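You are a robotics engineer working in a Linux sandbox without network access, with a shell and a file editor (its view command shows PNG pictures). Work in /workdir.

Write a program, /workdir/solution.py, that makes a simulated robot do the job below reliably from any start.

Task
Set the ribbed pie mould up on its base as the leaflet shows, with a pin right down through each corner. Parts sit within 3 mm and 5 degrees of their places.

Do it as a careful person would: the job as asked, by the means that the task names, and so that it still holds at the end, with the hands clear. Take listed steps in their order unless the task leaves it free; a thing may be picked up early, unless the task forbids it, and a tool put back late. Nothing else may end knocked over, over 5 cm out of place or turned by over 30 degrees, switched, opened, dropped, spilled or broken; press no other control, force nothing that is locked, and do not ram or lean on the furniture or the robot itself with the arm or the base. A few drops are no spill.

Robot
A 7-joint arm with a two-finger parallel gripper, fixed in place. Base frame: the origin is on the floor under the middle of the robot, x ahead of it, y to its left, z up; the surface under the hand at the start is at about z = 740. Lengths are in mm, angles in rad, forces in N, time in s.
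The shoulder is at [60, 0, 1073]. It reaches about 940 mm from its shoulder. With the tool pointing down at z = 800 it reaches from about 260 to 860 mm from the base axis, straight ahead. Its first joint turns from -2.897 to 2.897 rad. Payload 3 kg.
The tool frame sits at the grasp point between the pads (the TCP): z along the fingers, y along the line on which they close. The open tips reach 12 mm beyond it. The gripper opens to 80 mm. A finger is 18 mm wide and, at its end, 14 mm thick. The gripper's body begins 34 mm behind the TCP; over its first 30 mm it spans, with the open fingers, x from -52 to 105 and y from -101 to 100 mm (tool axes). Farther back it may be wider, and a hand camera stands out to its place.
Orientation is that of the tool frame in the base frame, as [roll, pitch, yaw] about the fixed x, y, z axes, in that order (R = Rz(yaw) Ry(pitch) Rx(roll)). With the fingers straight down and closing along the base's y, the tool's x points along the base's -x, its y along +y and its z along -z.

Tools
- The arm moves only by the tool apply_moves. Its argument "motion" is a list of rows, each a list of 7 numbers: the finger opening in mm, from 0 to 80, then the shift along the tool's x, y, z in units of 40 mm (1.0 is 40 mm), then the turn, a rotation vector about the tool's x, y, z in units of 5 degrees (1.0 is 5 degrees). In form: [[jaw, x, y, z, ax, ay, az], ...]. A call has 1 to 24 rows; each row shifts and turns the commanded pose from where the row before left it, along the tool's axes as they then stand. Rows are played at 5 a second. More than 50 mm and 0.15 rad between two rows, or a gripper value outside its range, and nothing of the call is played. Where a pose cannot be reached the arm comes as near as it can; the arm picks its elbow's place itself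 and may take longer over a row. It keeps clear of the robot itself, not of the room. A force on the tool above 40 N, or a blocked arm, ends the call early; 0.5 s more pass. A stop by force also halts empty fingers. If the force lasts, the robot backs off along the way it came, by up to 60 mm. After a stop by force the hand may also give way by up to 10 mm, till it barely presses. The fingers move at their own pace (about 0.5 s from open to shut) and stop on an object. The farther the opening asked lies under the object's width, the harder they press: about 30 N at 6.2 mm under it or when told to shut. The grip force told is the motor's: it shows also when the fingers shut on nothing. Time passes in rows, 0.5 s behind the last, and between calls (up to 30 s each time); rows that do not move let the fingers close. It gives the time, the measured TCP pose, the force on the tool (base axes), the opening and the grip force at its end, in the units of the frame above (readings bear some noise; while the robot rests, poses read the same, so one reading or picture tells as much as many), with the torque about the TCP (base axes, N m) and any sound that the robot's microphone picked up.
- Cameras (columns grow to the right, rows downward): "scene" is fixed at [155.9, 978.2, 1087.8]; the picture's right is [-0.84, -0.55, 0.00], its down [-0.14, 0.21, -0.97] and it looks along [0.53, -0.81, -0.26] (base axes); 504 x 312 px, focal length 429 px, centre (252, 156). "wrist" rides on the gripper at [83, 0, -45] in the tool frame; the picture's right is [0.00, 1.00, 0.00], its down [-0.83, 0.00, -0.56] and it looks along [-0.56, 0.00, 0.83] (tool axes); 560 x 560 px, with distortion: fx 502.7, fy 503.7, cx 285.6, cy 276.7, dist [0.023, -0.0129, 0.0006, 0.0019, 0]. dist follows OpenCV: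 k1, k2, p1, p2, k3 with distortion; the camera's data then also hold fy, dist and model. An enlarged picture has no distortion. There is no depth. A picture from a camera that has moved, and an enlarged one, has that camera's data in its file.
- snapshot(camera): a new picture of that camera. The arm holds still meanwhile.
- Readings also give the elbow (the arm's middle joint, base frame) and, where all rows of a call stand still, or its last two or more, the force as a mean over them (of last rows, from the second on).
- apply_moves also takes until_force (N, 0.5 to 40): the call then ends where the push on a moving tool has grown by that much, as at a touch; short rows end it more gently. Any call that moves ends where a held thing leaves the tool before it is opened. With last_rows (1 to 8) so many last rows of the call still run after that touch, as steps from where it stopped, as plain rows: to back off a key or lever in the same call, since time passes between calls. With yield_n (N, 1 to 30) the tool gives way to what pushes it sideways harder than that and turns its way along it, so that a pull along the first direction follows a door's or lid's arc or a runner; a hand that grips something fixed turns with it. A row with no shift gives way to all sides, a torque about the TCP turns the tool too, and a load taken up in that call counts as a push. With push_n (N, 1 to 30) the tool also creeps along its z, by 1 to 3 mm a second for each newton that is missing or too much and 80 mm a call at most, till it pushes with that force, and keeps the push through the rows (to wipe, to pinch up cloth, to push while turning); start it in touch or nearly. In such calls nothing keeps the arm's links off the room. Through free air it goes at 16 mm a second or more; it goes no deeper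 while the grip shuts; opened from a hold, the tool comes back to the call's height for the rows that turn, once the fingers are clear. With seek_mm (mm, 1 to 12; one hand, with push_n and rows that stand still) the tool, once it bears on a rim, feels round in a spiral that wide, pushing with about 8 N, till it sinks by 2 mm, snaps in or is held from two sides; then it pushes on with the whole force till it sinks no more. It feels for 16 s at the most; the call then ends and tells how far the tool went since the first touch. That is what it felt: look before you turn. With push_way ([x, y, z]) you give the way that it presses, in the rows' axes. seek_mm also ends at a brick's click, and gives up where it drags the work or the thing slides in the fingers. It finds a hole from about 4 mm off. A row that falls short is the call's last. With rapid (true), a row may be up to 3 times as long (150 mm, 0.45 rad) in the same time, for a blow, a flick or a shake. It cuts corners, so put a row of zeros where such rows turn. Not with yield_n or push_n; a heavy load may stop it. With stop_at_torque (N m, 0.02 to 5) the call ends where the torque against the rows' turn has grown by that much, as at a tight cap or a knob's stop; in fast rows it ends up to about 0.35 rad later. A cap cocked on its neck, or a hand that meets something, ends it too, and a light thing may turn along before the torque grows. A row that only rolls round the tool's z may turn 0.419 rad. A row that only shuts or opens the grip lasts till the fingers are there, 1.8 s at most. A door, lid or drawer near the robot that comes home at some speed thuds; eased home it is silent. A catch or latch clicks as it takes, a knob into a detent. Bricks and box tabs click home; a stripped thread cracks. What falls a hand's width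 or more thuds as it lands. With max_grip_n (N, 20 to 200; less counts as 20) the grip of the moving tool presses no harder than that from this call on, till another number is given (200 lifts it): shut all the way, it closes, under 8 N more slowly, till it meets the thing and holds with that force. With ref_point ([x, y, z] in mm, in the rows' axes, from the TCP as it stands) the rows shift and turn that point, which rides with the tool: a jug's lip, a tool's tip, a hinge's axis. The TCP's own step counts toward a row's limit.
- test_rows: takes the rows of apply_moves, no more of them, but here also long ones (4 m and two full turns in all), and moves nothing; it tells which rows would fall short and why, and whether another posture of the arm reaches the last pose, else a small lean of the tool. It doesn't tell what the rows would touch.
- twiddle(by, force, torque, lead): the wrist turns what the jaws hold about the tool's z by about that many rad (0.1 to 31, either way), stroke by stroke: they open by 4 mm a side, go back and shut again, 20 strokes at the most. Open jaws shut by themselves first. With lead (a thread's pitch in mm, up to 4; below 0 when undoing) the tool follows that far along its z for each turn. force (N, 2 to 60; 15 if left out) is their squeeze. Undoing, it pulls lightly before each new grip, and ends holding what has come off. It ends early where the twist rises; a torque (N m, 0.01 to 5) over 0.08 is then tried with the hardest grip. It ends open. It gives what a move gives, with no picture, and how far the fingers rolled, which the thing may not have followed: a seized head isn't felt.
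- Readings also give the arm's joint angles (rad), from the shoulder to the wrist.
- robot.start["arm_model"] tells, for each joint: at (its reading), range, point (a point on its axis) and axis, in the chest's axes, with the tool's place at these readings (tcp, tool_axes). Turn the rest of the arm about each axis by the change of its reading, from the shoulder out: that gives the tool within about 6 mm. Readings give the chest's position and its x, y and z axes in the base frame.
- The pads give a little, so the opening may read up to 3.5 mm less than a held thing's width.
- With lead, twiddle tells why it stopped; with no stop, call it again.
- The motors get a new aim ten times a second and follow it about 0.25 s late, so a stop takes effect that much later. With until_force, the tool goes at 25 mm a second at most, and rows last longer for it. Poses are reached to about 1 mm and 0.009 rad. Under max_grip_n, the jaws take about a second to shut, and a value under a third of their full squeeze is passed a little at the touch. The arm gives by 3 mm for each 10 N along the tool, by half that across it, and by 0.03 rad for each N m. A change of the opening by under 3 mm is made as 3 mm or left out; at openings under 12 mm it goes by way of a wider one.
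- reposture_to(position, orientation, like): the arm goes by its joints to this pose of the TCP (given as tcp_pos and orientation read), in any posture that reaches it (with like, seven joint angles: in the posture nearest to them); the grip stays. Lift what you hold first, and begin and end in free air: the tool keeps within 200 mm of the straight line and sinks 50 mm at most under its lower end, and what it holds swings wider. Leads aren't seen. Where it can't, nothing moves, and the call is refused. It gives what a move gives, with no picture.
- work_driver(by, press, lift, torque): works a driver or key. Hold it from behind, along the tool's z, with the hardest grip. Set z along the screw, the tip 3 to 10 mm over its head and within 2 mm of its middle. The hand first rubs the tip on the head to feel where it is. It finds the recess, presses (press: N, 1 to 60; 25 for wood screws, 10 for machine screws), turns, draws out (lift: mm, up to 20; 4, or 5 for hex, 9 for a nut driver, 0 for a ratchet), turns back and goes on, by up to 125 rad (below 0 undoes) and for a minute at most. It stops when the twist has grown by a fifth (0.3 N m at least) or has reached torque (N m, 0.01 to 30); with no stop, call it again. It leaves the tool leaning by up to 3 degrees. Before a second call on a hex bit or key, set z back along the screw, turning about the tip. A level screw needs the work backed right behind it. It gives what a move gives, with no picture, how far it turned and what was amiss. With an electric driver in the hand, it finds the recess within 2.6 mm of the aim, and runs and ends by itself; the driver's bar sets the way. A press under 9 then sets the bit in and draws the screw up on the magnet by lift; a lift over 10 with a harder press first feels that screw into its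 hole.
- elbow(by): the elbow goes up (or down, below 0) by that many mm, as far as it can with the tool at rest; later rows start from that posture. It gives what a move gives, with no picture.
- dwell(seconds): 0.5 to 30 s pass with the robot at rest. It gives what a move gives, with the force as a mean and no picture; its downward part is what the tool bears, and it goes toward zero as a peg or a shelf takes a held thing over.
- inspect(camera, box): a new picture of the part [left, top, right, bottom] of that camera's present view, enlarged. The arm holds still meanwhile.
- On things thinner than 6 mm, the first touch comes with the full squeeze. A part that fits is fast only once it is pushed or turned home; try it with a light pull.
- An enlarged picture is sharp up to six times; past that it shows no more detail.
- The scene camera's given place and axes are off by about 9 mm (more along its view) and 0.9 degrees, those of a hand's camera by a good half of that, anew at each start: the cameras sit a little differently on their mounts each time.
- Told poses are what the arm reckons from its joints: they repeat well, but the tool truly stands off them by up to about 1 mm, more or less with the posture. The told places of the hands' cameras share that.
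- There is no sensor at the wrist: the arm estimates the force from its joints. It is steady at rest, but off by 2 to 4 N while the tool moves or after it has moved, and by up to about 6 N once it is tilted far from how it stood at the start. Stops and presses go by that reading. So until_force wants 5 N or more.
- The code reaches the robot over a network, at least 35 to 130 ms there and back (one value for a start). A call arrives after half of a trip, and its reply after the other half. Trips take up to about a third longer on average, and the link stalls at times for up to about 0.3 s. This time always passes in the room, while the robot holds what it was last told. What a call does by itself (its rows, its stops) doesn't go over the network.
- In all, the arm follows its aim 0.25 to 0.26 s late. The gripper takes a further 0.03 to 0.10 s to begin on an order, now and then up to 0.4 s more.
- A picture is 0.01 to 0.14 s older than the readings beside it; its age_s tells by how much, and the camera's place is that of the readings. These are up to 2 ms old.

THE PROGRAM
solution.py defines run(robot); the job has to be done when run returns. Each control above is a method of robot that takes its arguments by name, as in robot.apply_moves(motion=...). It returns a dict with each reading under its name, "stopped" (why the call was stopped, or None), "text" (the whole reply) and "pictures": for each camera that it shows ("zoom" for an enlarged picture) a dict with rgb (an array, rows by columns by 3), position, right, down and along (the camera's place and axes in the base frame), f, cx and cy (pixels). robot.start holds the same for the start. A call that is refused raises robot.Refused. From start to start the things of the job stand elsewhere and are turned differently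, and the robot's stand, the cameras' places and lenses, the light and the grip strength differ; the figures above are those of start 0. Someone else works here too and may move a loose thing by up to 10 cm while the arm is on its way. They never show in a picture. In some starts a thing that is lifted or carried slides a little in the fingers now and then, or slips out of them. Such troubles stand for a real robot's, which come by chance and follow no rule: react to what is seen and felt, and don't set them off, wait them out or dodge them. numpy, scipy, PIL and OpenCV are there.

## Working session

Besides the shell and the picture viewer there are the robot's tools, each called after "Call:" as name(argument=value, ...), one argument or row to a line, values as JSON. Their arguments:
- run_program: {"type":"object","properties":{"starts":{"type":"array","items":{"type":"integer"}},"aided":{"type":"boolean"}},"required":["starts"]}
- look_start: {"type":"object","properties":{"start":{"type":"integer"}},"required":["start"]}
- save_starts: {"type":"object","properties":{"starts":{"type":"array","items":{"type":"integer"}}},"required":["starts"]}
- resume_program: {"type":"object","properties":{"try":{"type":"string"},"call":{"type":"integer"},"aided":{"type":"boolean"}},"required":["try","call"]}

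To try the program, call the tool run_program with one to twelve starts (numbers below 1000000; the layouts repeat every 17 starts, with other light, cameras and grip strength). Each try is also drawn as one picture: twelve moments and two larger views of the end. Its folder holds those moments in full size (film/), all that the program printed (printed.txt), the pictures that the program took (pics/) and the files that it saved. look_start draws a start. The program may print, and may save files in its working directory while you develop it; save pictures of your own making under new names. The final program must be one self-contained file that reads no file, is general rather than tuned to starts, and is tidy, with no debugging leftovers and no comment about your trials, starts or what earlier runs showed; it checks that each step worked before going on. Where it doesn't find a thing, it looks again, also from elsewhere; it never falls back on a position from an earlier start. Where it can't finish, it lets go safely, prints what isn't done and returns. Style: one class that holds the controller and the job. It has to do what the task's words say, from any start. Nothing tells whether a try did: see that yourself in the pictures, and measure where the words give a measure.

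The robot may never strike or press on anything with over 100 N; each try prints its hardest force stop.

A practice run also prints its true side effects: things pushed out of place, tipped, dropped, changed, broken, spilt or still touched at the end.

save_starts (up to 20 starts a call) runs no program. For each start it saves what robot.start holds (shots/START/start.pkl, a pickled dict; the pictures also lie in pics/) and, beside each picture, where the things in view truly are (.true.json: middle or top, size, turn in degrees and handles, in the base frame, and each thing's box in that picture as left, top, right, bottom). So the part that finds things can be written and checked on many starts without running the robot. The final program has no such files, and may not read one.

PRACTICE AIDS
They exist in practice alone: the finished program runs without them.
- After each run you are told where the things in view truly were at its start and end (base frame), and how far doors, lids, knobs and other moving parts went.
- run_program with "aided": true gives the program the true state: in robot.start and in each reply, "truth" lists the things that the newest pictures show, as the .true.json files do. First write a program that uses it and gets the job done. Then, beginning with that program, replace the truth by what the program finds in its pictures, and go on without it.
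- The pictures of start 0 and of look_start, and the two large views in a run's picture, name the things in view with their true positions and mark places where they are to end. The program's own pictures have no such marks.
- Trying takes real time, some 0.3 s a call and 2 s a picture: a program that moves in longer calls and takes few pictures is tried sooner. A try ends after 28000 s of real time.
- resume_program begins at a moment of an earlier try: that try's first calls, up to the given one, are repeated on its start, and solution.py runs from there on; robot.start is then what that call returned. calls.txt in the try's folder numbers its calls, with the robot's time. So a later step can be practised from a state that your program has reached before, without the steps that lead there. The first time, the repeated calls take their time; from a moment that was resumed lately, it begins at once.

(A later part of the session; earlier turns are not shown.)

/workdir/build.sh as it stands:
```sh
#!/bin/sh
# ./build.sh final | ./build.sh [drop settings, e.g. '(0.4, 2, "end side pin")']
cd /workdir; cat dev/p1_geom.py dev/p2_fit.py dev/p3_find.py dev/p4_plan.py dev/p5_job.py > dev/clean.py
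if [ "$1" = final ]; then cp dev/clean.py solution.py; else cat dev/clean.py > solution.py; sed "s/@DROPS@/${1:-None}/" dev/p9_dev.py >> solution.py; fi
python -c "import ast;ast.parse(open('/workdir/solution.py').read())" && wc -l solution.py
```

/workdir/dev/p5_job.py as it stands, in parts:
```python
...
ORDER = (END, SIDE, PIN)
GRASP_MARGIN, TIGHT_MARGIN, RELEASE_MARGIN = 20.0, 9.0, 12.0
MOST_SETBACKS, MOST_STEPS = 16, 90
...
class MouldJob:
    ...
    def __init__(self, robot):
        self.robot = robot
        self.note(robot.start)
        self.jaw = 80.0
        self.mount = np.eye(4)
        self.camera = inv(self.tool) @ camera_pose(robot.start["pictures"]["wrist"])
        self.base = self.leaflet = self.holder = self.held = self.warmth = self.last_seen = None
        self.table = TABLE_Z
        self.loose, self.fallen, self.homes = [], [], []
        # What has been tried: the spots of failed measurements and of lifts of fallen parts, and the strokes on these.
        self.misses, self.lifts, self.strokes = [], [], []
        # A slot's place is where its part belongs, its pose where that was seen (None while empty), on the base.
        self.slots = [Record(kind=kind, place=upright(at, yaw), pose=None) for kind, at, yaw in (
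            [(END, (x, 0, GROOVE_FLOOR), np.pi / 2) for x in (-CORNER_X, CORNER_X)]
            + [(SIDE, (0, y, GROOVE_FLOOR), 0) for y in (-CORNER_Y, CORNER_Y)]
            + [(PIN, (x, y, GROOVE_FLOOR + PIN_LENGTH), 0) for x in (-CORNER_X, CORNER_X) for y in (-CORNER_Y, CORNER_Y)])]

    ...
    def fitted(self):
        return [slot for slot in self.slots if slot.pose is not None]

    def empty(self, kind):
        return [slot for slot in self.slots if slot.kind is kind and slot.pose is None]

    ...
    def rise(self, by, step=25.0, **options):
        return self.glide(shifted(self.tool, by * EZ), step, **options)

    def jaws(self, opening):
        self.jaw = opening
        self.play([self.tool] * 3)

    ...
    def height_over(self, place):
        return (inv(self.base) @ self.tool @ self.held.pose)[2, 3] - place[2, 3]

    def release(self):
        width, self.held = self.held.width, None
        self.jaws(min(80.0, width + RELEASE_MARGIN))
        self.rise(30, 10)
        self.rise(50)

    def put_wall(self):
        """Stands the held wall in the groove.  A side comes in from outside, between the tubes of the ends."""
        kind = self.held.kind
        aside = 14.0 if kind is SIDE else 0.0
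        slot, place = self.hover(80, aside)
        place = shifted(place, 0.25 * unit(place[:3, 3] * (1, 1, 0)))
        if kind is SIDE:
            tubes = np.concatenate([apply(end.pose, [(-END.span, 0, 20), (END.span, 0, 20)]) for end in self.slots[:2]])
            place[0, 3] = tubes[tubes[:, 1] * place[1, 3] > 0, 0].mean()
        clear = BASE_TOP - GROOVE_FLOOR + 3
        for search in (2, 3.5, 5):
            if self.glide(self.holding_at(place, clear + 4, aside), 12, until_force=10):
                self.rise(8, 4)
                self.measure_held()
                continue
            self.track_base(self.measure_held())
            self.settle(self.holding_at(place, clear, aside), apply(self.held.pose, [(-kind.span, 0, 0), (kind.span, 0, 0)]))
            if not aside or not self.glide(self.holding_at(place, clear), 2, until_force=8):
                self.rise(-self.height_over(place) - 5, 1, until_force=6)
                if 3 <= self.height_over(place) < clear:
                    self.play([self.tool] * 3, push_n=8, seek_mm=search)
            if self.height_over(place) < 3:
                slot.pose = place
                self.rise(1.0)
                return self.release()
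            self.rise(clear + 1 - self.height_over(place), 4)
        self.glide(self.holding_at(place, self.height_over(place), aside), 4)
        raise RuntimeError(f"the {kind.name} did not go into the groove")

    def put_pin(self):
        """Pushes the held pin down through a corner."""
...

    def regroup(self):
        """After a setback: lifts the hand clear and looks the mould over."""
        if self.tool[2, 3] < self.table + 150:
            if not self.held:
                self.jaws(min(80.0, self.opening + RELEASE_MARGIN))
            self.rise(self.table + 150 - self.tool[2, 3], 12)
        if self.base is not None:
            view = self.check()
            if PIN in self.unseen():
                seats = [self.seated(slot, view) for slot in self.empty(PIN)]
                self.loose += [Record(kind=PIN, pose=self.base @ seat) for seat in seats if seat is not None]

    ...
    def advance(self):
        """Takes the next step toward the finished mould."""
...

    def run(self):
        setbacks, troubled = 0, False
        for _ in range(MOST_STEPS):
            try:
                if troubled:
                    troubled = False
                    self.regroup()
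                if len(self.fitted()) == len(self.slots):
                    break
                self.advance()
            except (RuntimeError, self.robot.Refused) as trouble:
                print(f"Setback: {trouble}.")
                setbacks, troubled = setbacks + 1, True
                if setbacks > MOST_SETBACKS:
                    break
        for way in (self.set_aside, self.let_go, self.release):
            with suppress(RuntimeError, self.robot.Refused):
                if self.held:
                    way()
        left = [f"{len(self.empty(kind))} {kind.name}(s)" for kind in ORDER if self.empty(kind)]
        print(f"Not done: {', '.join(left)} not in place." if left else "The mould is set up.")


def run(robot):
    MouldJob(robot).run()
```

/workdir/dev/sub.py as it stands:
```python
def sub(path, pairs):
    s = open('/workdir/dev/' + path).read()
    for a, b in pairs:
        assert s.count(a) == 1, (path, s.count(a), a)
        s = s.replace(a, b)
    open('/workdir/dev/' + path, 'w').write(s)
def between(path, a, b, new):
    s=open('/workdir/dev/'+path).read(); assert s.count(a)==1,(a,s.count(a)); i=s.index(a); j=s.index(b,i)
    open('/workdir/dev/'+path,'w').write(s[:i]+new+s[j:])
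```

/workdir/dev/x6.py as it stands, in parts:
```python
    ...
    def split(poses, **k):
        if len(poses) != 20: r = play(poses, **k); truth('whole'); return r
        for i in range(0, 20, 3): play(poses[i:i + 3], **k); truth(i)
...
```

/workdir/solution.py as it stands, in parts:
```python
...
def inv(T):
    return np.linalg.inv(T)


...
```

```bash
cd /workdir && sed -n '600,690p;850,882p' runs/046_start12/trace.txt | cut -c1-230; sed -n '100,182p' runs/046_start14/trace.txt | cut -c1-200
```

```text
> seek
> count_pins
  #267 t432.4 travel<look_from rows 12 [657.6, -84.4, 988.8] F [-1.2, 1.0, -0.5] op 79.6 q [-0.1, 0.3, 0.0, 2.0, 0.0, 0.9, -0.2]  
  look v98 #268
   fit ring_at v98 ring_outline sup 0.89 n 62 d [1.38, -1.65, 0.07] [0.0, 0.0, 0.4] eff 0.9
   fit ring_at v98 ring_outline sup 0.99 n 62 d [1.33, -0.31, 0.02] [0.0, 0.0, 0.27] eff 0.2
   fit ring_at v98 ring_outline sup 0.90 n 62 d [1.33, -1.64, 0.09] [0.0, 0.0, 0.18] eff 0.9
   fit ring_at v98 ring_outline sup 0.79 n 62 d [1.33, -0.45, 0.03] [0.0, 0.0, -0.51] eff 0.3
  loose [('pin', [720.0, -115.0, 822.0]), ('pin', [722.0, -70.0, 822.0]), ('pin', [724.0, -25.0, 822.0]), ('pin', [725.0, 20.0, 822.0])] fallen [] leaflet True
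> pick pin
> count_pins
  #269 t433.5 travel<look_from rows 2 [643.8, -52.7, 990.5] F [0.9, 0.4, 0.0] op 79.6 q [-0.1, 0.2, 0.0, 2.0, -0.0, 0.9, -0.0]  
  look v99 #270
   fit ring_at v99 ring_outline sup 0.85 n 62 d [1.32, -1.87, 0.08] [0.0, 0.0, -0.63] eff 1.1
   fit ring_at v99 ring_outline sup 1.00 n 62 d [1.39, -0.74, 0.02] [0.0, 0.0, 0.59] eff 0.4
   fit ring_at v99 ring_outline sup 0.94 n 62 d [1.46, -1.93, 0.1] [0.0, 0.0, 0.55] eff 1.2
   fit ring_at v99 ring_outline sup 0.82 n 62 d [1.3, -0.67, 0.04] [0.0, 0.0, -0.26] eff 0.3
> plan_grip  
  grip ([720.0, -115.0, 825.0], [0.0, 0.0, 3.0], 'lean', [-1.0, 0.0, 0.0], 'reach', 132.66, 'op', 24.4) cpu 2.6
> take 
  #271 t439.7 travel<reach rows 14 [718.8, -115.3, 914.5] F [0.2, -0.4, -0.6] op 24.1 q [-0.3, 0.5, 0.1, 1.7, -0.1, 0.9, -1.6]  
  look v100 #272
   fit track_holder v100 box_outline sup 0.68 n 108 d [0.41, 0.36, -0.02] [0.0, 0.0, -0.08] eff 0.0
  #273 t442.8 glide<take rows 5 [719.2, -114.5, 854.7] F [-0.1, -1.2, -0.7] op 24.1 q [-0.3, 0.6, 0.1, 1.7, -0.1, 0.8, -1.6]  
  look v101 #274
   fit track_holder v101 box_outline sup 0.89 n 87 d [-0.04, -0.18, -0.02] [0.0, 0.0, 0.18] eff 0.0
  #275 t444.7 glide<take rows 3 [719.9, -114.8, 825.3] F [-0.7, -0.9, -0.2] op 24.1 q [-0.3, 0.7, 0.1, 1.7, -0.2, 0.7, -1.6]  
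  look v102 #276
   fit track_holder v102 box_outline sup 0.98 n 41 d [0.27, -0.03, 0.26] [0.0, 0.0, 0.02] eff 0.1
   settled [[0.36, -0.44, -0.0]]
  #277 t446.1 jaws<lift rows 3 [719.8, -115.0, 825.5] F [-0.9, -1.2, -0.2] op 4.3 q [-0.3, 0.7, 0.1, 1.7, -0.2, 0.7, -1.6]  
  #278 t447.5 glide<lift rows 4 [720.3, -114.0, 860.6] F [0.0, 0.0, 0.0] op 4.3 q [-0.3, 0.6, 0.1, 1.7, -0.1, 0.8, -1.6]  
  #279 t448.7 glide<lift rows 3 [719.2, -112.4, 930.4] F [-1.9, 0.4, -0.7] op 4.3 q [-0.3, 0.5, 0.2, 1.7, -0.1, 0.9, -1.6]  
> put_pin
> hover 
  #280 t452.7 travel<reach rows 17 [512.3, 293.2, 923.9] F [-0.2, -0.3, -0.3] op 4.3 q [0.4, 0.2, 0.2, 2.2, -0.1, 0.7, 0.9]  
  look v103 #281
   inhand truth-est [-0.5, 1.0, 0.8] tilt 1 yaw -0.2
   fit measure_held v103 point_outline sup 0.88 n 39 d [-0.0, -0.2, -0.41] [0.01, 0.0, 0.0] eff 0.0
   fit measure_held v103 point_outline sup 0.87 n 39 d [-0.01, -0.13, -0.02] [-0.05, 0.17, 0.0] eff 0.0
   fit track_base v103 mould_outline sup 0.87 n 562 d [-0.02, 0.34, 0.35] [0.0, 0.0, -0.04] eff 0.3
   fit track_base v103 box_outline sup 1.00 n 86 d [-0.18, -0.11, -0.16] [0.0, 0.0, -0.04] eff 0.1
  #282 t454.5 glide<put_pin rows 3 [514.0, 292.7, 898.0] F [0.6, 0.0, 1.1] op 4.3 q [0.4, 0.2, 0.2, 2.3, -0.1, 0.6, 0.9]  
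  look v104 #283
   inhand truth-est [-0.6, 1.1, 0.6] tilt 0 yaw -0.2
   fit measure_held v104 point_outline sup 0.98 n 39 d [-0.0, -0.21, -0.24] [0.15, 0.0, -0.0] eff 0.1
   fit measure_held v104 point_outline sup 0.98 n 39 d [-0.01, -0.14, -0.01] [0.09, 0.11, -0.0] eff 0.1
   fit track_base v104 mould_outline sup 0.88 n 499 d [0.24, 0.06, 0.23] [0.0, 0.0, 0.03] eff 0.1
   fit track_base v104 box_outline sup 1.00 n 80 d [-0.19, -0.11, -0.28] [0.0, 0.0, -0.04] eff 0.3
   fit put_pin v104 mouth_outline sup 0.81 n 93 d [0.7, -0.7, -0.0] [0.0, 0.0, -0.0] eff 0.4
  #284 t456.0 settle<settle rows 3 [513.7, 293.9, 889.9] F [-0.5, 0.6, -0.1] op 4.3 q [0.4, 0.3, 0.2, 2.3, -0.1, 0.6, 1.0]  
  #285 t457.1 settle<settle rows 3 [513.5, 293.9, 889.8] F [-0.4, 0.0, -0.1] op 4.3 q [0.4, 0.3, 0.2, 2.3, -0.1, 0.6, 0.9]  
   settled [[0.16, -0.04, -0.08]]
   height 66.72 xy [-0.08, 0.15]
  #286 t461.7 glide<rise rows 20 [513.7, 294.2, 831.2] F [-0.5, 1.0, 2.4] op 3.4 q [0.4, 0.4, 0.2, 2.3, -0.1, 0.5, 1.0]  
   height 8.13 xy [-0.18, -0.19]
  #287 t463.2 glide<rise rows 16 [513.8, 294.4, 831.1] F [-0.9, 0.9, 0.2] op 3.4 q [0.4, 0.4, 0.2, 2.3, -0.1, 0.5, 1.0] STOP stopped in row 4: the force on the tool changed by as much a 
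   height 8.02 xy [-0.21, -0.41]
  #288 t465.3 glide<rise rows 8 [513.4, 293.9, 892.2] F [-1.1, 0.3, -1.5] op 3.4 q [0.4, 0.3, 0.2, 2.3, -0.1, 0.6, 0.9]  
  #289 t466.1 glide<put_pin rows 1 [513.5, 294.0, 898.6] F [-0.6, -0.3, -0.6] op 3.4 q [0.4, 0.2, 0.2, 2.3, -0.1, 0.6, 0.9]  
  look v105 #290
   inhand truth-est [-0.7, 0.1, -8.6] tilt 0 yaw 0.6
   fit measure_held v105 point_outline sup 0.89 n 39 d [0.0, -0.24, -8.99] [-0.2, 0.0, -0.0] eff 0.1
   fit measure_held v105 point_outline sup 0.89 n 39 d [-0.0, -0.04, 0.01] [0.02, 0.01, -0.0] eff 0.0
   fit track_base v105 mould_outline sup 0.86 n 461 d [0.03, 0.38, -0.09] [0.0, 0.0, 0.1] eff 0.0
   fit track_base v105 box_outline sup 1.00 n 80 d [-0.18, -0.2, -0.11] [0.0, 0.0, -0.11] eff 0.1
   fit put_pin v105 mouth_outline sup 0.73 n 68 d [0.25, 0.34, 0.01] [0.0, 0.0, -0.0] eff 0.1
  #291 t467.6 settle<settle rows 3 [513.6, 294.4, 898.1] F [-1.2, -0.1, 1.2] op 3.4 q [0.4, 0.2, 0.2, 2.3, -0.1, 0.7, 0.9]  
  #292 t468.7 settle<settle rows 3 [513.2, 293.5, 898.9] F [-1.3, 0.2, 1.1] op 3.4 q [0.4, 0.2, 0.2, 2.3, -0.1, 0.7, 0.9]  
  #293 t469.9 settle<settle rows 3 [513.0, 293.5, 898.9] F [-1.6, 0.1, 0.5] op 3.4 q [0.4, 0.2, 0.2, 2.3, -0.1, 0.6, 0.9]  
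  #294 t471.1 settle<settle rows 3 [513.4, 294.1, 898.7] F [0.5, 0.3, -0.2] op 3.4 q [0.4, 0.2, 0.2, 2.3, -0.1, 0.6, 0.9]  
  #295 t472.2 settle<settle rows 3 [513.1, 293.5, 898.1] F [0.1, 0.4, -0.5] op 3.4 q [0.4, 0.2, 0.2, 2.3, -0.1, 0.7, 0.9]  
  #296 t473.4 settle<settle rows 3 [513.1, 294.3, 899.0] F [0.4, -0.1, 0.3] op 3.4 q [0.4, 0.2, 0.2, 2.3, -0.1, 0.7, 0.9]  
   settled [[-0.38, 0.52, 0.35]]
   height 67.15 xy [0.36, -0.5]
  #297 t478.1 glide<rise rows 21 [513.5, 294.1, 837.5] F [0.2, -0.1, 1.3] op 3.4 q [0.4, 0.4, 0.2, 2.3, -0.1, 0.5, 1.0]  
   height 5.65 xy [-0.11, -0.43]
  #298 t481.0 glide<rise rows 13 [514.0, 294.0, 831.1] F [0.5, -0.2, 2.4] op 3.4 q [0.4, 0.4, 0.2, 2.3, -0.1, 0.5, 1.0] STOP stopped in row 11: the force on the tool changed by as much  
   height -0.75 xy [-0.62, -0.48]
  #299 t481.8 glide<rise rows 1 [513.5, 294.0, 832.3] F [0.4, 0.0, 1.6] op 3.4 q [0.4, 0.4, 0.2, 2.3, -0.1, 0.5, 1.0]  
> release
  #300 t483.1 jaws<release rows 3 [513.5, 294.0, 832.3] F [0.4, 0.0, 1.5] op 16.6 q [0.4, 0.4, 0.2, 2.3, -0.1, 0.5, 1.0]  
  #301 t484.5 glide<rise rows 4 [513.1, 293.4, 862.3] F [-0.3, -0.3, 0.5] op 16.6 q [0.4, 0.3, 0.2, 2.3, -0.1, 0.6, 1.0]  
  #302 t485.7 glide<rise rows 3 [513.4, 294.1, 912.0] F [-0.7, 0.2, -0.5] op 16.6 q [0.4, 0.2, 0.2, 2.3, -0.1, 0.7, 0.9]  
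> check
  #303 t489.3 travel<look_from rows 15 [586.5, 200.2, 974.3] F [-1.1, 0.2, -0.8] op 79.7 q [0.2, 0.2, 0.2, 2.0, -0.3, 1.1, -0.7]  
  TRUTH brass ring pin [513.0, 295.0, 787.0] 163.0 1
  look v106 #304
   fit track_base v106 mould_outline sup 0.80 n 755 d [0.32, -0.29, 0.07] [0.0, 0.0, 0.04] eff 0.0
   fit track_base v106 box_outline sup 0.99 n 68 d [0.01, 0.02, -0.06] [0.0, 0.0, -0.05] eff 0.0
   fit seated v106 wall_outline sup 0.59 n 43 d [-0.52, 0.61, 0.03] [-0.08, -0.01, -0.05] eff 0.7
  seat [-0.49, -0.16, -0.06] -3.81 tilt [0.0, 0.0]
  seat [-0.44, 0.64, -0.33] -0.89 tilt [0.0, 0.0]
> pick pin
> count_pins
  #361 t584.4 travel<look_from rows 12 [643.6, -51.2, 991.8] F [-1.0, 0.6, -0.2] op 79.7 q [-0.1, 0.2, -0.0, 2.0, 0.0, 0.9, -0.1]  
  look v121 #362
   fit ring_at v121 ring_outline sup 0.07 n 62 d [-0.59, 1.65, -0.03] [0.0, 0.0, 119.79] eff 0.4
   fit ring_at v121 ring_outline sup 0.00 n 62 d [0.0, 0.0, 0.0] [0.0, 0.0, 0.0] eff 0.0
   fit ring_at v121 ring_outline sup 0.00 n 62 d [0.0, 0.0, 0.0] [0.0, 0.0, 0.0] eff 0.0
   fit ring_at v121 ring_outline sup 0.79 n 62 d [1.28, -1.85, 0.1] [0.0, 0.0, -0.24] eff 1.1
> plan_grip  
  grip ([725.0, 21.0, 825.0], [0.0, 0.0, 3.0], 'lean', [-1.0, 0.0, 0.0], 'reach', 136.18, 'op', 24.4) cpu 0.3
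> take 
  #363 t589.1 travel<reach rows 14 [724.9, 19.0, 914.5] F [-1.1, 1.6, 0.9] op 24.5 q [-0.1, 0.5, 0.2, 1.7, -0.2, 0.9, -1.4]  
  look v122 #364
   fit track_holder v122 box_outline sup 0.65 n 55 d [-0.08, 0.82, 0.07] [0.0, 0.0, -0.27] eff 0.1
  #365 t592.2 glide<take rows 5 [724.3, 20.0, 855.9] F [-0.2, -0.3, 0.5] op 24.5 q [-0.1, 0.6, 0.2, 1.8, -0.2, 0.8, -1.4]  
  look v123 #366
   fit track_holder v123 box_outline sup 0.92 n 57 d [-0.07, -0.59, 0.23] [0.0, 0.0, 0.21] eff 0.2
  #367 t594.2 glide<take rows 3 [724.9, 21.1, 824.8] F [-0.6, 0.6, 0.3] op 24.5 q [-0.1, 0.7, 0.2, 1.7, -0.2, 0.7, -1.4]  
  look v124 #368
   fit track_holder v124 box_outline sup 0.96 n 57 d [-0.29, 0.21, 0.17] [0.0, 0.0, 0.02] eff 0.1
  #369 t595.5 settle<settle rows 3 [724.1, 20.2, 826.3] F [0.1, 0.8, 1.0] op 24.5 q [-0.1, 0.7, 0.2, 1.7, -0.2, 0.7, -1.4]  
   settled [[-0.27, 0.07, 0.55]]
  #370 t596.3 jaws<lift rows 3 [724.5, 20.2, 826.5] F [-0.9, 0.4, 1.8] op 4.9 q [-0.1, 0.7, 0.2, 1.7, -0.2, 0.7, -1.4] STOP stopped in row 1: the force on the tool passed its limit at  
  #371 t597.7 glide<lift rows 4 [723.9, 20.8, 861.1] F [0.3, -0.5, -1.3] op 4.3 q [-0.1, 0.6, 0.2, 1.8, -0.2, 0.8, -1.4]  
  #372 t598.9 glide<lift rows 3 [723.6, 23.1, 931.0] F [-0.6, -0.1, -0.3] op 4.3 q [-0.1, 0.5, 0.2, 1.7, -0.2, 0.9, -1.4]  
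> put_pin
> hover 
  #373 t600.6 travel<reach rows 11 [695.3, 108.3, 931.1] F [-0.5, -0.1, 0.6] op 0.0 q [-0.2, 0.5, 0.4, 1.8, -0.2, 0.9, -2.0] STOP stopped in row 6: the held thing left the tool; the commande heard: thud, thud
! hover: the pin slipped out of the fingers
! put_pin: the pin slipped out of the fingers
> regroup
  #49 t77.2 travel<reach rows 16 [570.5, 72.9, 873.1] F [1.6, 0.6, 0.3] op 3.4 q [-0.3, 0.3, 0.4, 2.3, -0.2, 0.6, -0.2]  
  look v22 #50
   inhand truth-est [0.5, -0.1, -0.1] tilt 0 yaw 0.1
   fit measure_held v22 wall_outline sup 0.79 n 169 d [-0.13, -0.16, 0.11] [-0.1, -0.1, -0.18] eff 0.4
   fit track_base v22 mould_outline sup 1.00 n 80 d [-0.02, -0.68, -0.62] [0.0, 0.0, 0.11] eff 0.8
   fit track_base v22 box_outline sup 1.00 n 80 d [-0.06, -0.25, -0.55] [0.0, 0.0, -0.07] eff 1.3
  #51 t80.9 glide<put_wall rows 6 [571.6, 72.3, 802.7] F [-0.1, 0.6, 0.6] op 3.4 q [-0.2, 0.4, 0.3, 2.3, -0.3, 0.4, -0.1]  
  TRUTH mould end [572.0, 73.0, 783.0] 24.0 0
  look v23 #52
   inhand truth-est [1.1, 0.5, 0.0] tilt 0 yaw 0.4
   fit measure_held v23 wall_outline sup 0.74 n 169 d [0.0, -0.23, 0.07] [-0.12, -0.05, -0.27] eff 0.7
   fit track_base v23 mould_outline sup 0.98 n 49 d [0.06, -0.88, -0.04] [0.0, 0.0, 0.03] eff 0.1
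   fit track_base v23 box_outline sup 1.00 n 49 d [-0.02, -0.07, -0.06] [0.0, 0.0, -0.04] eff 0.0
  #53 t82.4 settle<settle rows 3 [571.9, 73.1, 799.7] F [0.2, 0.9, 0.8] op 3.4 q [-0.2, 0.4, 0.3, 2.3, -0.3, 0.4, -0.1]  
  #54 t83.6 settle<settle rows 3 [573.2, 73.1, 799.0] F [0.0, 1.8, -0.3] op 3.4 q [-0.2, 0.4, 0.3, 2.3, -0.3, 0.4, -0.1]  
  #55 t84.9 settle<settle rows 3 [572.9, 73.5, 799.2] F [-0.4, 0.4, -0.7] op 3.4 q [-0.2, 0.4, 0.3, 2.3, -0.3, 0.4, -0.1]  
   settled [[0.04, -0.27, 0.4], [-0.12, 0.1, -0.28]]
   height 8.06 xy [-0.06, 0.07]
  #56 t86.5 glide<rise rows 14 [572.3, 73.4, 798.2] F [-0.6, 0.3, 0.3] op 3.4 q [-0.2, 0.4, 0.3, 2.3, -0.3, 0.4, -0.1] STOP stopped in row 5: the force on the tool changed by as much a 
   height 7.06 xy [0.09, 0.46]
  #57 t93.7 put_wall<put_in rows 3 [570.8, 72.4, 794.3] F [-0.7, 1.3, 3.1] op 3.4 q [-0.2, 0.5, 0.3, 2.3, -0.3, 0.4, -0.1] STOP stopped in row 3: it sank and bears again, or is held from t 
   height 3.17 xy [-0.11, 1.48]
   height 3.17 xy [-0.11, 1.48]
  #58 t94.8 glide<rise rows 2 [570.5, 72.2, 799.4] F [-1.0, 1.1, -0.3] op 3.4 q [-0.2, 0.4, 0.3, 2.3, -0.3, 0.4, -0.1]  
  #59 t95.6 glide<put_wall rows 1 [572.8, 73.8, 803.0] F [-0.9, 1.0, -1.3] op 3.4 q [-0.2, 0.4, 0.3, 2.3, -0.3, 0.4, -0.1]  
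  look v24 #60
   inhand truth-est [0.7, 0.7, 0.6] tilt 1 yaw 0.9
   fit measure_held v24 wall_outline sup 0.77 n 163 d [0.91, -0.14, 0.32] [-0.06, -0.94, -0.2] eff 1.5
   fit track_base v24 mould_outline sup 1.00 n 52 d [-0.26, 0.29, 0.03] [0.0, 0.0, -0.01] eff 0.0
   fit track_base v24 box_outline sup 1.00 n 52 d [-0.01, 0.0, 0.02] [0.0, 0.0, -0.0] eff 0.0
  #61 t97.1 settle<settle rows 3 [571.9, 72.4, 798.9] F [-1.0, 1.1, -0.6] op 3.4 q [-0.2, 0.4, 0.3, 2.3, -0.3, 0.4, -0.1]  
  #62 t98.4 settle<settle rows 3 [572.3, 73.3, 799.2] F [-0.5, 0.9, -0.1] op 3.4 q [-0.2, 0.4, 0.3, 2.3, -0.3, 0.4, -0.1]  
  #63 t99.6 settle<settle rows 3 [572.5, 73.5, 798.8] F [0.5, 1.2, -0.5] op 3.4 q [-0.2, 0.4, 0.3, 2.3, -0.3, 0.4, -0.1]  
  #64 t100.9 settle<settle rows 3 [572.3, 72.6, 798.8] F [0.6, -0.2, -1.9] op 3.4 q [-0.2, 0.4, 0.3, 2.3, -0.3, 0.4, -0.1]  
  #65 t102.1 settle<settle rows 3 [571.7, 73.1, 799.4] F [-0.9, 0.4, -0.8] op 3.4 q [-0.2, 0.4, 0.3, 2.3, -0.3, 0.4, -0.1]  
  #66 t103.4 settle<settle rows 3 [572.6, 72.7, 798.6] F [0.9, -0.3, -0.2] op 3.4 q [-0.2, 0.4, 0.3, 2.3, -0.3, 0.5, -0.1]  
   settled [[0.04, -0.21, -0.09], [0.03, -0.2, -0.46]]
   height 7.72 xy [-0.2, 0.05]
  #67 t104.8 glide<rise rows 13 [572.6, 72.6, 797.6] F [0.3, -0.4, 1.0] op 3.4 q [-0.2, 0.5, 0.3, 2.3, -0.3, 0.5, -0.1] STOP stopped in row 4: the force on the tool changed by as much a 
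   height 6.72 xy [-0.29, 0.09]
  #68 t112.5 put_wall<put_in rows 3 [570.6, 71.4, 794.2] F [-0.6, 1.8, 2.6] op 3.4 q [-0.2, 0.5, 0.3, 2.3, -0.3, 0.4, -0.1] STOP stopped in row 3: it sank and bears again, or is held from t 
   height 3.33 xy [-0.47, 1.81]
   height 3.33 xy [-0.47, 1.81]
  #69 t113.6 glide<rise rows 2 [570.6, 70.8, 798.9] F [0.1, 0.6, 0.4] op 3.4 q [-0.2, 0.4, 0.3, 2.3, -0.3, 0.4, -0.1]  
  #70 t114.5 glide<put_wall rows 1 [572.5, 73.3, 803.3] F [0.2, 0.3, 0.1] op 3.4 q [-0.2, 0.4, 0.3, 2.3, -0.3, 0.5, -0.1]  
  look v25 #71
   inhand truth-est [1.0, 0.8, 0.3] tilt 2 yaw 0.3
   fit measure_held v25 wall_outline sup 0.77 n 162 d [0.66, -0.02, 0.28] [0.01, -0.56, 0.02] eff 0.5
   fit track_base v25 mould_outline sup 1.00 n 51 d [0.11, 0.22, -0.01] [0.0, 0.0, -0.01] eff 0.0
   fit track_base v25 box_outline sup 1.00 n 51 d [-0.01, 0.0, -0.0] [0.0, 0.0, -0.0] eff 0.0
  #72 t116.0 settle<settle rows 3 [572.0, 72.4, 798.6] F [0.5, 0.8, 0.0] op 3.4 q [-0.2, 0.4, 0.3, 2.3, -0.3, 0.5, -0.1]  
  #73 t117.2 settle<settle rows 3 [571.5, 73.4, 798.4] F [0.3, 0.5, 0.0] op 3.4 q [-0.2, 0.4, 0.3, 2.3, -0.3, 0.5, -0.1]  
  #74 t118.4 settle<settle rows 3 [572.2, 72.4, 798.4] F [-0.5, 0.4, 0.0] op 3.4 q [-0.2, 0.4, 0.3, 2.3, -0.3, 0.5, -0.1]  
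  #75 t119.7 settle<settle rows 3 [572.5, 73.1, 798.9] F [-0.7, 0.1, 0.1] op 3.4 q [-0.2, 0.4, 0.3, 2.3, -0.3, 0.5, -0.1]  
  #76 t121.0 settle<settle rows 3 [571.1, 72.7, 798.3] F [-1.0, -0.1, 0.8] op 3.4 q [-0.2, 0.4, 0.3, 2.3, -0.3, 0.5, -0.1]  
  #77 t122.2 settle<settle rows 3 [572.3, 73.0, 798.5] F [-0.9, 0.4, 0.5] op 3.4 q [-0.2, 0.4, 0.3, 2.3, -0.3, 0.5, -0.1]  
   settled [[0.48, -0.09, -0.05], [0.4, 0.1, -0.14]]
   height 7.91 xy [-0.18, -0.4]
  #78 t124.0 glide<rise rows 13 [572.7, 73.0, 797.2] F [-1.1, 1.1, 1.7] op 3.4 q [-0.2, 0.5, 0.3, 2.3, -0.3, 0.5, -0.1] STOP stopped in row 6: the force on the tool changed by as much a 
   height 6.61 xy [-0.34, -0.77]
  #79 t141.3 put_wall<put_in rows 3 [571.8, 72.4, 791.0] F [3.9, 3.7, 4.5] op 3.4 q [-0.1, 0.5, 0.3, 2.3, -0.3, 0.5, -0.1]  
   height 0.42 xy [-0.79, 1.59]
  #80 t142.1 glide<rise rows 1 [571.5, 72.0, 791.0] F [2.4, 4.7, 5.0] op 3.4 q [-0.2, 0.5, 0.3, 2.3, -0.3, 0.5, -0.1]  
> release
  #81 t143.8 jaws<release rows 3 [571.4, 72.2, 790.9] F [1.5, 0.4, -0.3] op 16.4 q [-0.2, 0.5, 0.3, 2.3, -0.3, 0.5, -0.1]  
  #82 t145.1 glide<rise rows 3 [570.5, 70.8, 819.6] F [0.0, 0.7, -0.2] op 16.4 q [-0.2, 0.4, 0.3, 2.3, -0.3, 0.5, -0.1]  
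  #83 t146.3 glide<rise rows 3 [571.0, 71.2, 869.7] F [0.3, 1.1, 1.1] op 16.4 q [-0.2, 0.3, 0.3, 2.3, -0.2, 0.6, -0.1]  
> check
  #84 t148.2 travel<look_from rows 6 [504.0, 150.3, 976.5] F [-0.2, 0.5, -1.0] op 80.0 q [-0.1, 0.0, 0.4, 2.3, -0.0, 1.1, -0.1]  
  TRUTH mould end [571.0, 72.0, 774.0] 24.0 0
  look v26 #86
   fit track_base v26 mould_outline sup 0.84 n 392 d [-0.72, 1.24, 0.54] [0.0, 0.0, -0.08] eff 0.8
   fit track_base v26 box_outline sup 0.98 n 148 d [1.05, 0.01, 0.25] [0.0, 0.0, 0.06] eff 0.8
   fit seated v26 wall_outline sup 0.76 n 244 d [0.33, 1.24, 0.11] [-0.03, 0.09, 0.23] eff 2.0
  seat [-1.24, 0.33, 0.11] 0.23 tilt [-0.03, 0.09]
> pick end
> plan_grip  
  grip ([562.0, -85.0, 789.0], [0.0, 0.0, 50.0], 'lean', [0.0, 0.0, -0.0], 'reach', 174.67, 'op', 23.6) cpu 0.1
  #87 t153.3 travel<look_from rows 8 [516.9, -68.0, 1036.9] F [-0.7, 0.3, 1.3] op 80.0 q [-0.3, -0.1, 0.2, 2.2, 0.0, 1.2, 0.0]  
  look v27 #88
> plan_grip  
  grip ([562.0, -86.0, 789.0], [0.0, 0.0, 50.0], 'lean', [0.0, 0.0, -0.0], 'reach', 174.68, 'op', 23.6) cpu 0.1
  ** DEV DROP moved [-74.0, -11.0, 0.0] -6.0
```

```bash
cd /workdir && cat > dev/w19.py <<'E'
import re,glob,collections
C=collections.Counter()
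for f in sorted(glob.glob('/workdir/runs/0[34]*/trace.txt')):
    t=open(f).read()
    for m in re.finditer(r'> put_wall\n(.*?)(> release|! put_wall)',t,re.S):
        b=m[1]; n=len(re.findall(r'put_wall<put_in rows 3',b)); k=len(re.findall('settled',b))
        C[n,k,m[2]]+=1
        if n:
            print(f.split('/')[-2],m[2][:2],[x for x in re.findall(r'put_wall<put_in rows 3.*\n +height (.*)',b)])
print(sorted(C.items()))
E
python dev/w19.py
```

```text
030_start1 >  ['1.19 xy [-0.37, -0.14]']
030_start13 >  ['2.18 xy [1.57, 0.23]']
030_start2 >  ['0.82 xy [1.49, 0.29]']
031_start0 >  ['-0.06 xy [-0.49, 1.35]']
031_start3 >  ['2.6 xy [-0.56, 2.77]']
034_start23 >  ['2.26 xy [0.49, -1.23]']
034_start38 >  ['1.59 xy [-0.13, -1.58]']
034_start40 >  ['1.36 xy [-1.88, -2.9]']
034_start40 >  ['1.16 xy [-0.73, -1.16]']
038_start1 >  ['0.19 xy [-0.23, 0.96]']
040_start10 >  ['2.06 xy [-1.26, -0.29]']
041_start3 >  ['1.09 xy [1.78, 5.72]']
041_start3 >  ['0.29 xy [-0.21, 1.22]']
041_start3 >  ['1.23 xy [0.58, 1.28]']
041_start4 >  ['7.24 xy [0.96, 0.06]']
042_start12 >  ['0.38 xy [1.75, 1.2]']
042_start6 >  ['0.94 xy [-0.59, 0.18]']
042_start6 >  ['-1.12 xy [-0.74, 1.83]']
045_start1 >  ['-0.33 xy [-1.51, 2.14]']
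045_start14 >  ['1.68 xy [0.42, 1.59]']
045_start16 >  ['1.28 xy [0.86, -0.43]']
046_start1 >  ['1.45 xy [-1.05, 0.02]']
046_start14 >  ['3.17 xy [-0.11, 1.48]', '3.33 xy [-0.47, 1.81]', '0.42 xy [-0.79, 1.59]']
046_start7 >  ['0.65 xy [1.69, 1.02]']
[((0, 0, '! put_wall'), 22), ((0, 1, '> release'), 243), ((0, 2, '> release'), 3), ((1, 1, '> release'), 22), ((1, 2, '> release'), 1), ((3, 3, '> release'), 1)]
```

```bash
cd /workdir && python - <<'E'
exec(open('/workdir/dev/sub.py').read())
sub('p5_job.py',[("""                return self.release()
            self.rise(clear + 1 - self.height_over(place), 4)
""","""                return self.release()
            if self.height_over(place) < 4.5:
                # It has begun to sink here, so the next try starts from here.
                place[:2, 3] = (inv(self.base) @ self.tool @ self.held.pose)[:2, 3]
            self.rise(clear + 1 - self.height_over(place), 4)
"""),
('''    def regroup(self):
        """After a setback: lifts the hand clear and looks the mould over."""
        if self.tool[2, 3] < self.table + 150:
            if not self.held:
                self.jaws(min(80.0, self.opening + RELEASE_MARGIN))
            self.rise(self.table + 150 - self.tool[2, 3], 12)
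        if self.base is not None:
''','''    def back_off(self):
        """Lifts the hand clear.  Fingers that are not known to hold a part open first."""
        if self.tool[2, 3] < self.table + 150:
            if not self.held:
                self.jaws(min(80.0, self.opening + RELEASE_MARGIN))
            self.rise(self.table + 150 - self.tool[2, 3], 12)

    def regroup(self):
        """After a setback: backs off and looks the mould over."""
        self.back_off()
        if self.base is not None:
'''),
("""        self.robot = robot
""","""        self.robot, self.troubles = robot, (RuntimeError, ValueError, robot.Refused)
""")])
between('p5_job.py','    def run(self):','def run(robot)','''    def wind_down(self):
        """Lifts the hand clear and puts down what it still holds, in the best way that works."""
        with suppress(*self.troubles):
            self.back_off()
        for way in (self.set_aside, self.let_go, self.release):
            with suppress(*self.troubles):
                if self.held:
                    way()

    def run(self):
        setbacks, troubled = 0, False
        for _ in range(MOST_STEPS):
            try:
                if troubled:
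                    troubled = False
                    self.regroup()
                if len(self.fitted()) == len(self.slots):
                    break
                self.advance()
            except self.troubles as trouble:
                print(f"Setback: {trouble}.")
                setbacks, troubled = setbacks + 1, True
                if setbacks > MOST_SETBACKS:
                    break
        self.wind_down()
        left = [f"{len(self.empty(kind))} {kind.name}(s)" for kind in ORDER if self.empty(kind)]
        print(f"Not done: {', '.join(left)} not in place." if left else
              "The mould is set up, but its last check failed." if troubled else "The mould is set up.")


''')
E
./build.sh final && python dev/names.py && cp solution.py final_v1.py && cat > dev/score.py <<'E'
# score pasted "truly, at the end" lines
import sys,re,numpy as np
for l in sys.stdin:
    it=[(n.strip(),np.array(eval(c)),float(y)) for n,c,y in re.findall(r'([a-z ]+) middle (\[.*?\]), turned (-?[\d.]+)',l)]
    b=[x for x in it if 'base' in x[0]]
    if not b: continue
    _,c,y=b[0]; a=np.radians(y); R=np.array([[np.cos(a),np.sin(a),0],[-np.sin(a),np.cos(a),0],[0,0,1]]); out=[]
    for name,want,yaw in (('mould end',(90,0,30),90),('mould side',(0,36,30),0),('brass ring pin',(90,36,43),0)):
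        out+=[(np.linalg.norm(np.abs(R@(p-c))-want),abs((t-y-yaw+90)%180-90)) for n,p,t in it if n.endswith(name)]
    print(len(out),np.round(np.max(out,0),1))
E
ls runs/046_start1
```

```text
2146 solution.py
undefined []
unused ['_', '__init__']
self undefined set() unused {'__init__', 'run'}
long lines []
calls.txt
film
film.png
fit_002.jpg
fit_003.jpg
fit_004.jpg
fit_005.jpg
fit_006.jpg
fit_007.jpg
fit_008.jpg
fit_019.jpg
fit_020.jpg
fit_023.jpg
fit_024.jpg
fit_025.jpg
fit_026.jpg
fit_027.jpg
fit_030.jpg
fit_031.jpg
fit_032.jpg
fit_033.jpg
fit_034.jpg
fit_035.jpg
fit_037.jpg
fit_038.jpg
fit_039.jpg
fit_040.jpg
fit_041.jpg
fit_042.jpg
fit_044.jpg
fit_045.jpg
fit_046.jpg
fit_047.jpg
fit_048.jpg
fit_049.jpg
fit_051.jpg
fit_052.jpg
fit_053.jpg
fit_054.jpg
fit_055.jpg
fit_056.jpg
fit_057.jpg
fit_058.jpg
fit_059.jpg
fit_060.jpg
fit_061.jpg
fit_062.jpg
fit_063.jpg
fit_064.jpg
fit_065.jpg
fit_066.jpg
fit_067.jpg
fit_068.jpg
fit_069.jpg
fit_070.jpg
fit_071.jpg
fit_072.jpg
fit_073.jpg
fit_074.jpg
fit_075.jpg
fit_076.jpg
fit_077.jpg
fit_078.jpg
fit_081.jpg
fit_082.jpg
fit_083.jpg
fit_084.jpg
fit_085.jpg
fit_086.jpg
fit_087.jpg
fit_088.jpg
fit_089.jpg
fit_090.jpg
fit_091.jpg
fit_092.jpg
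fit_093.jpg
fit_094.jpg
pics
printed.txt
solution.py
trace.txt
views.pkl
```

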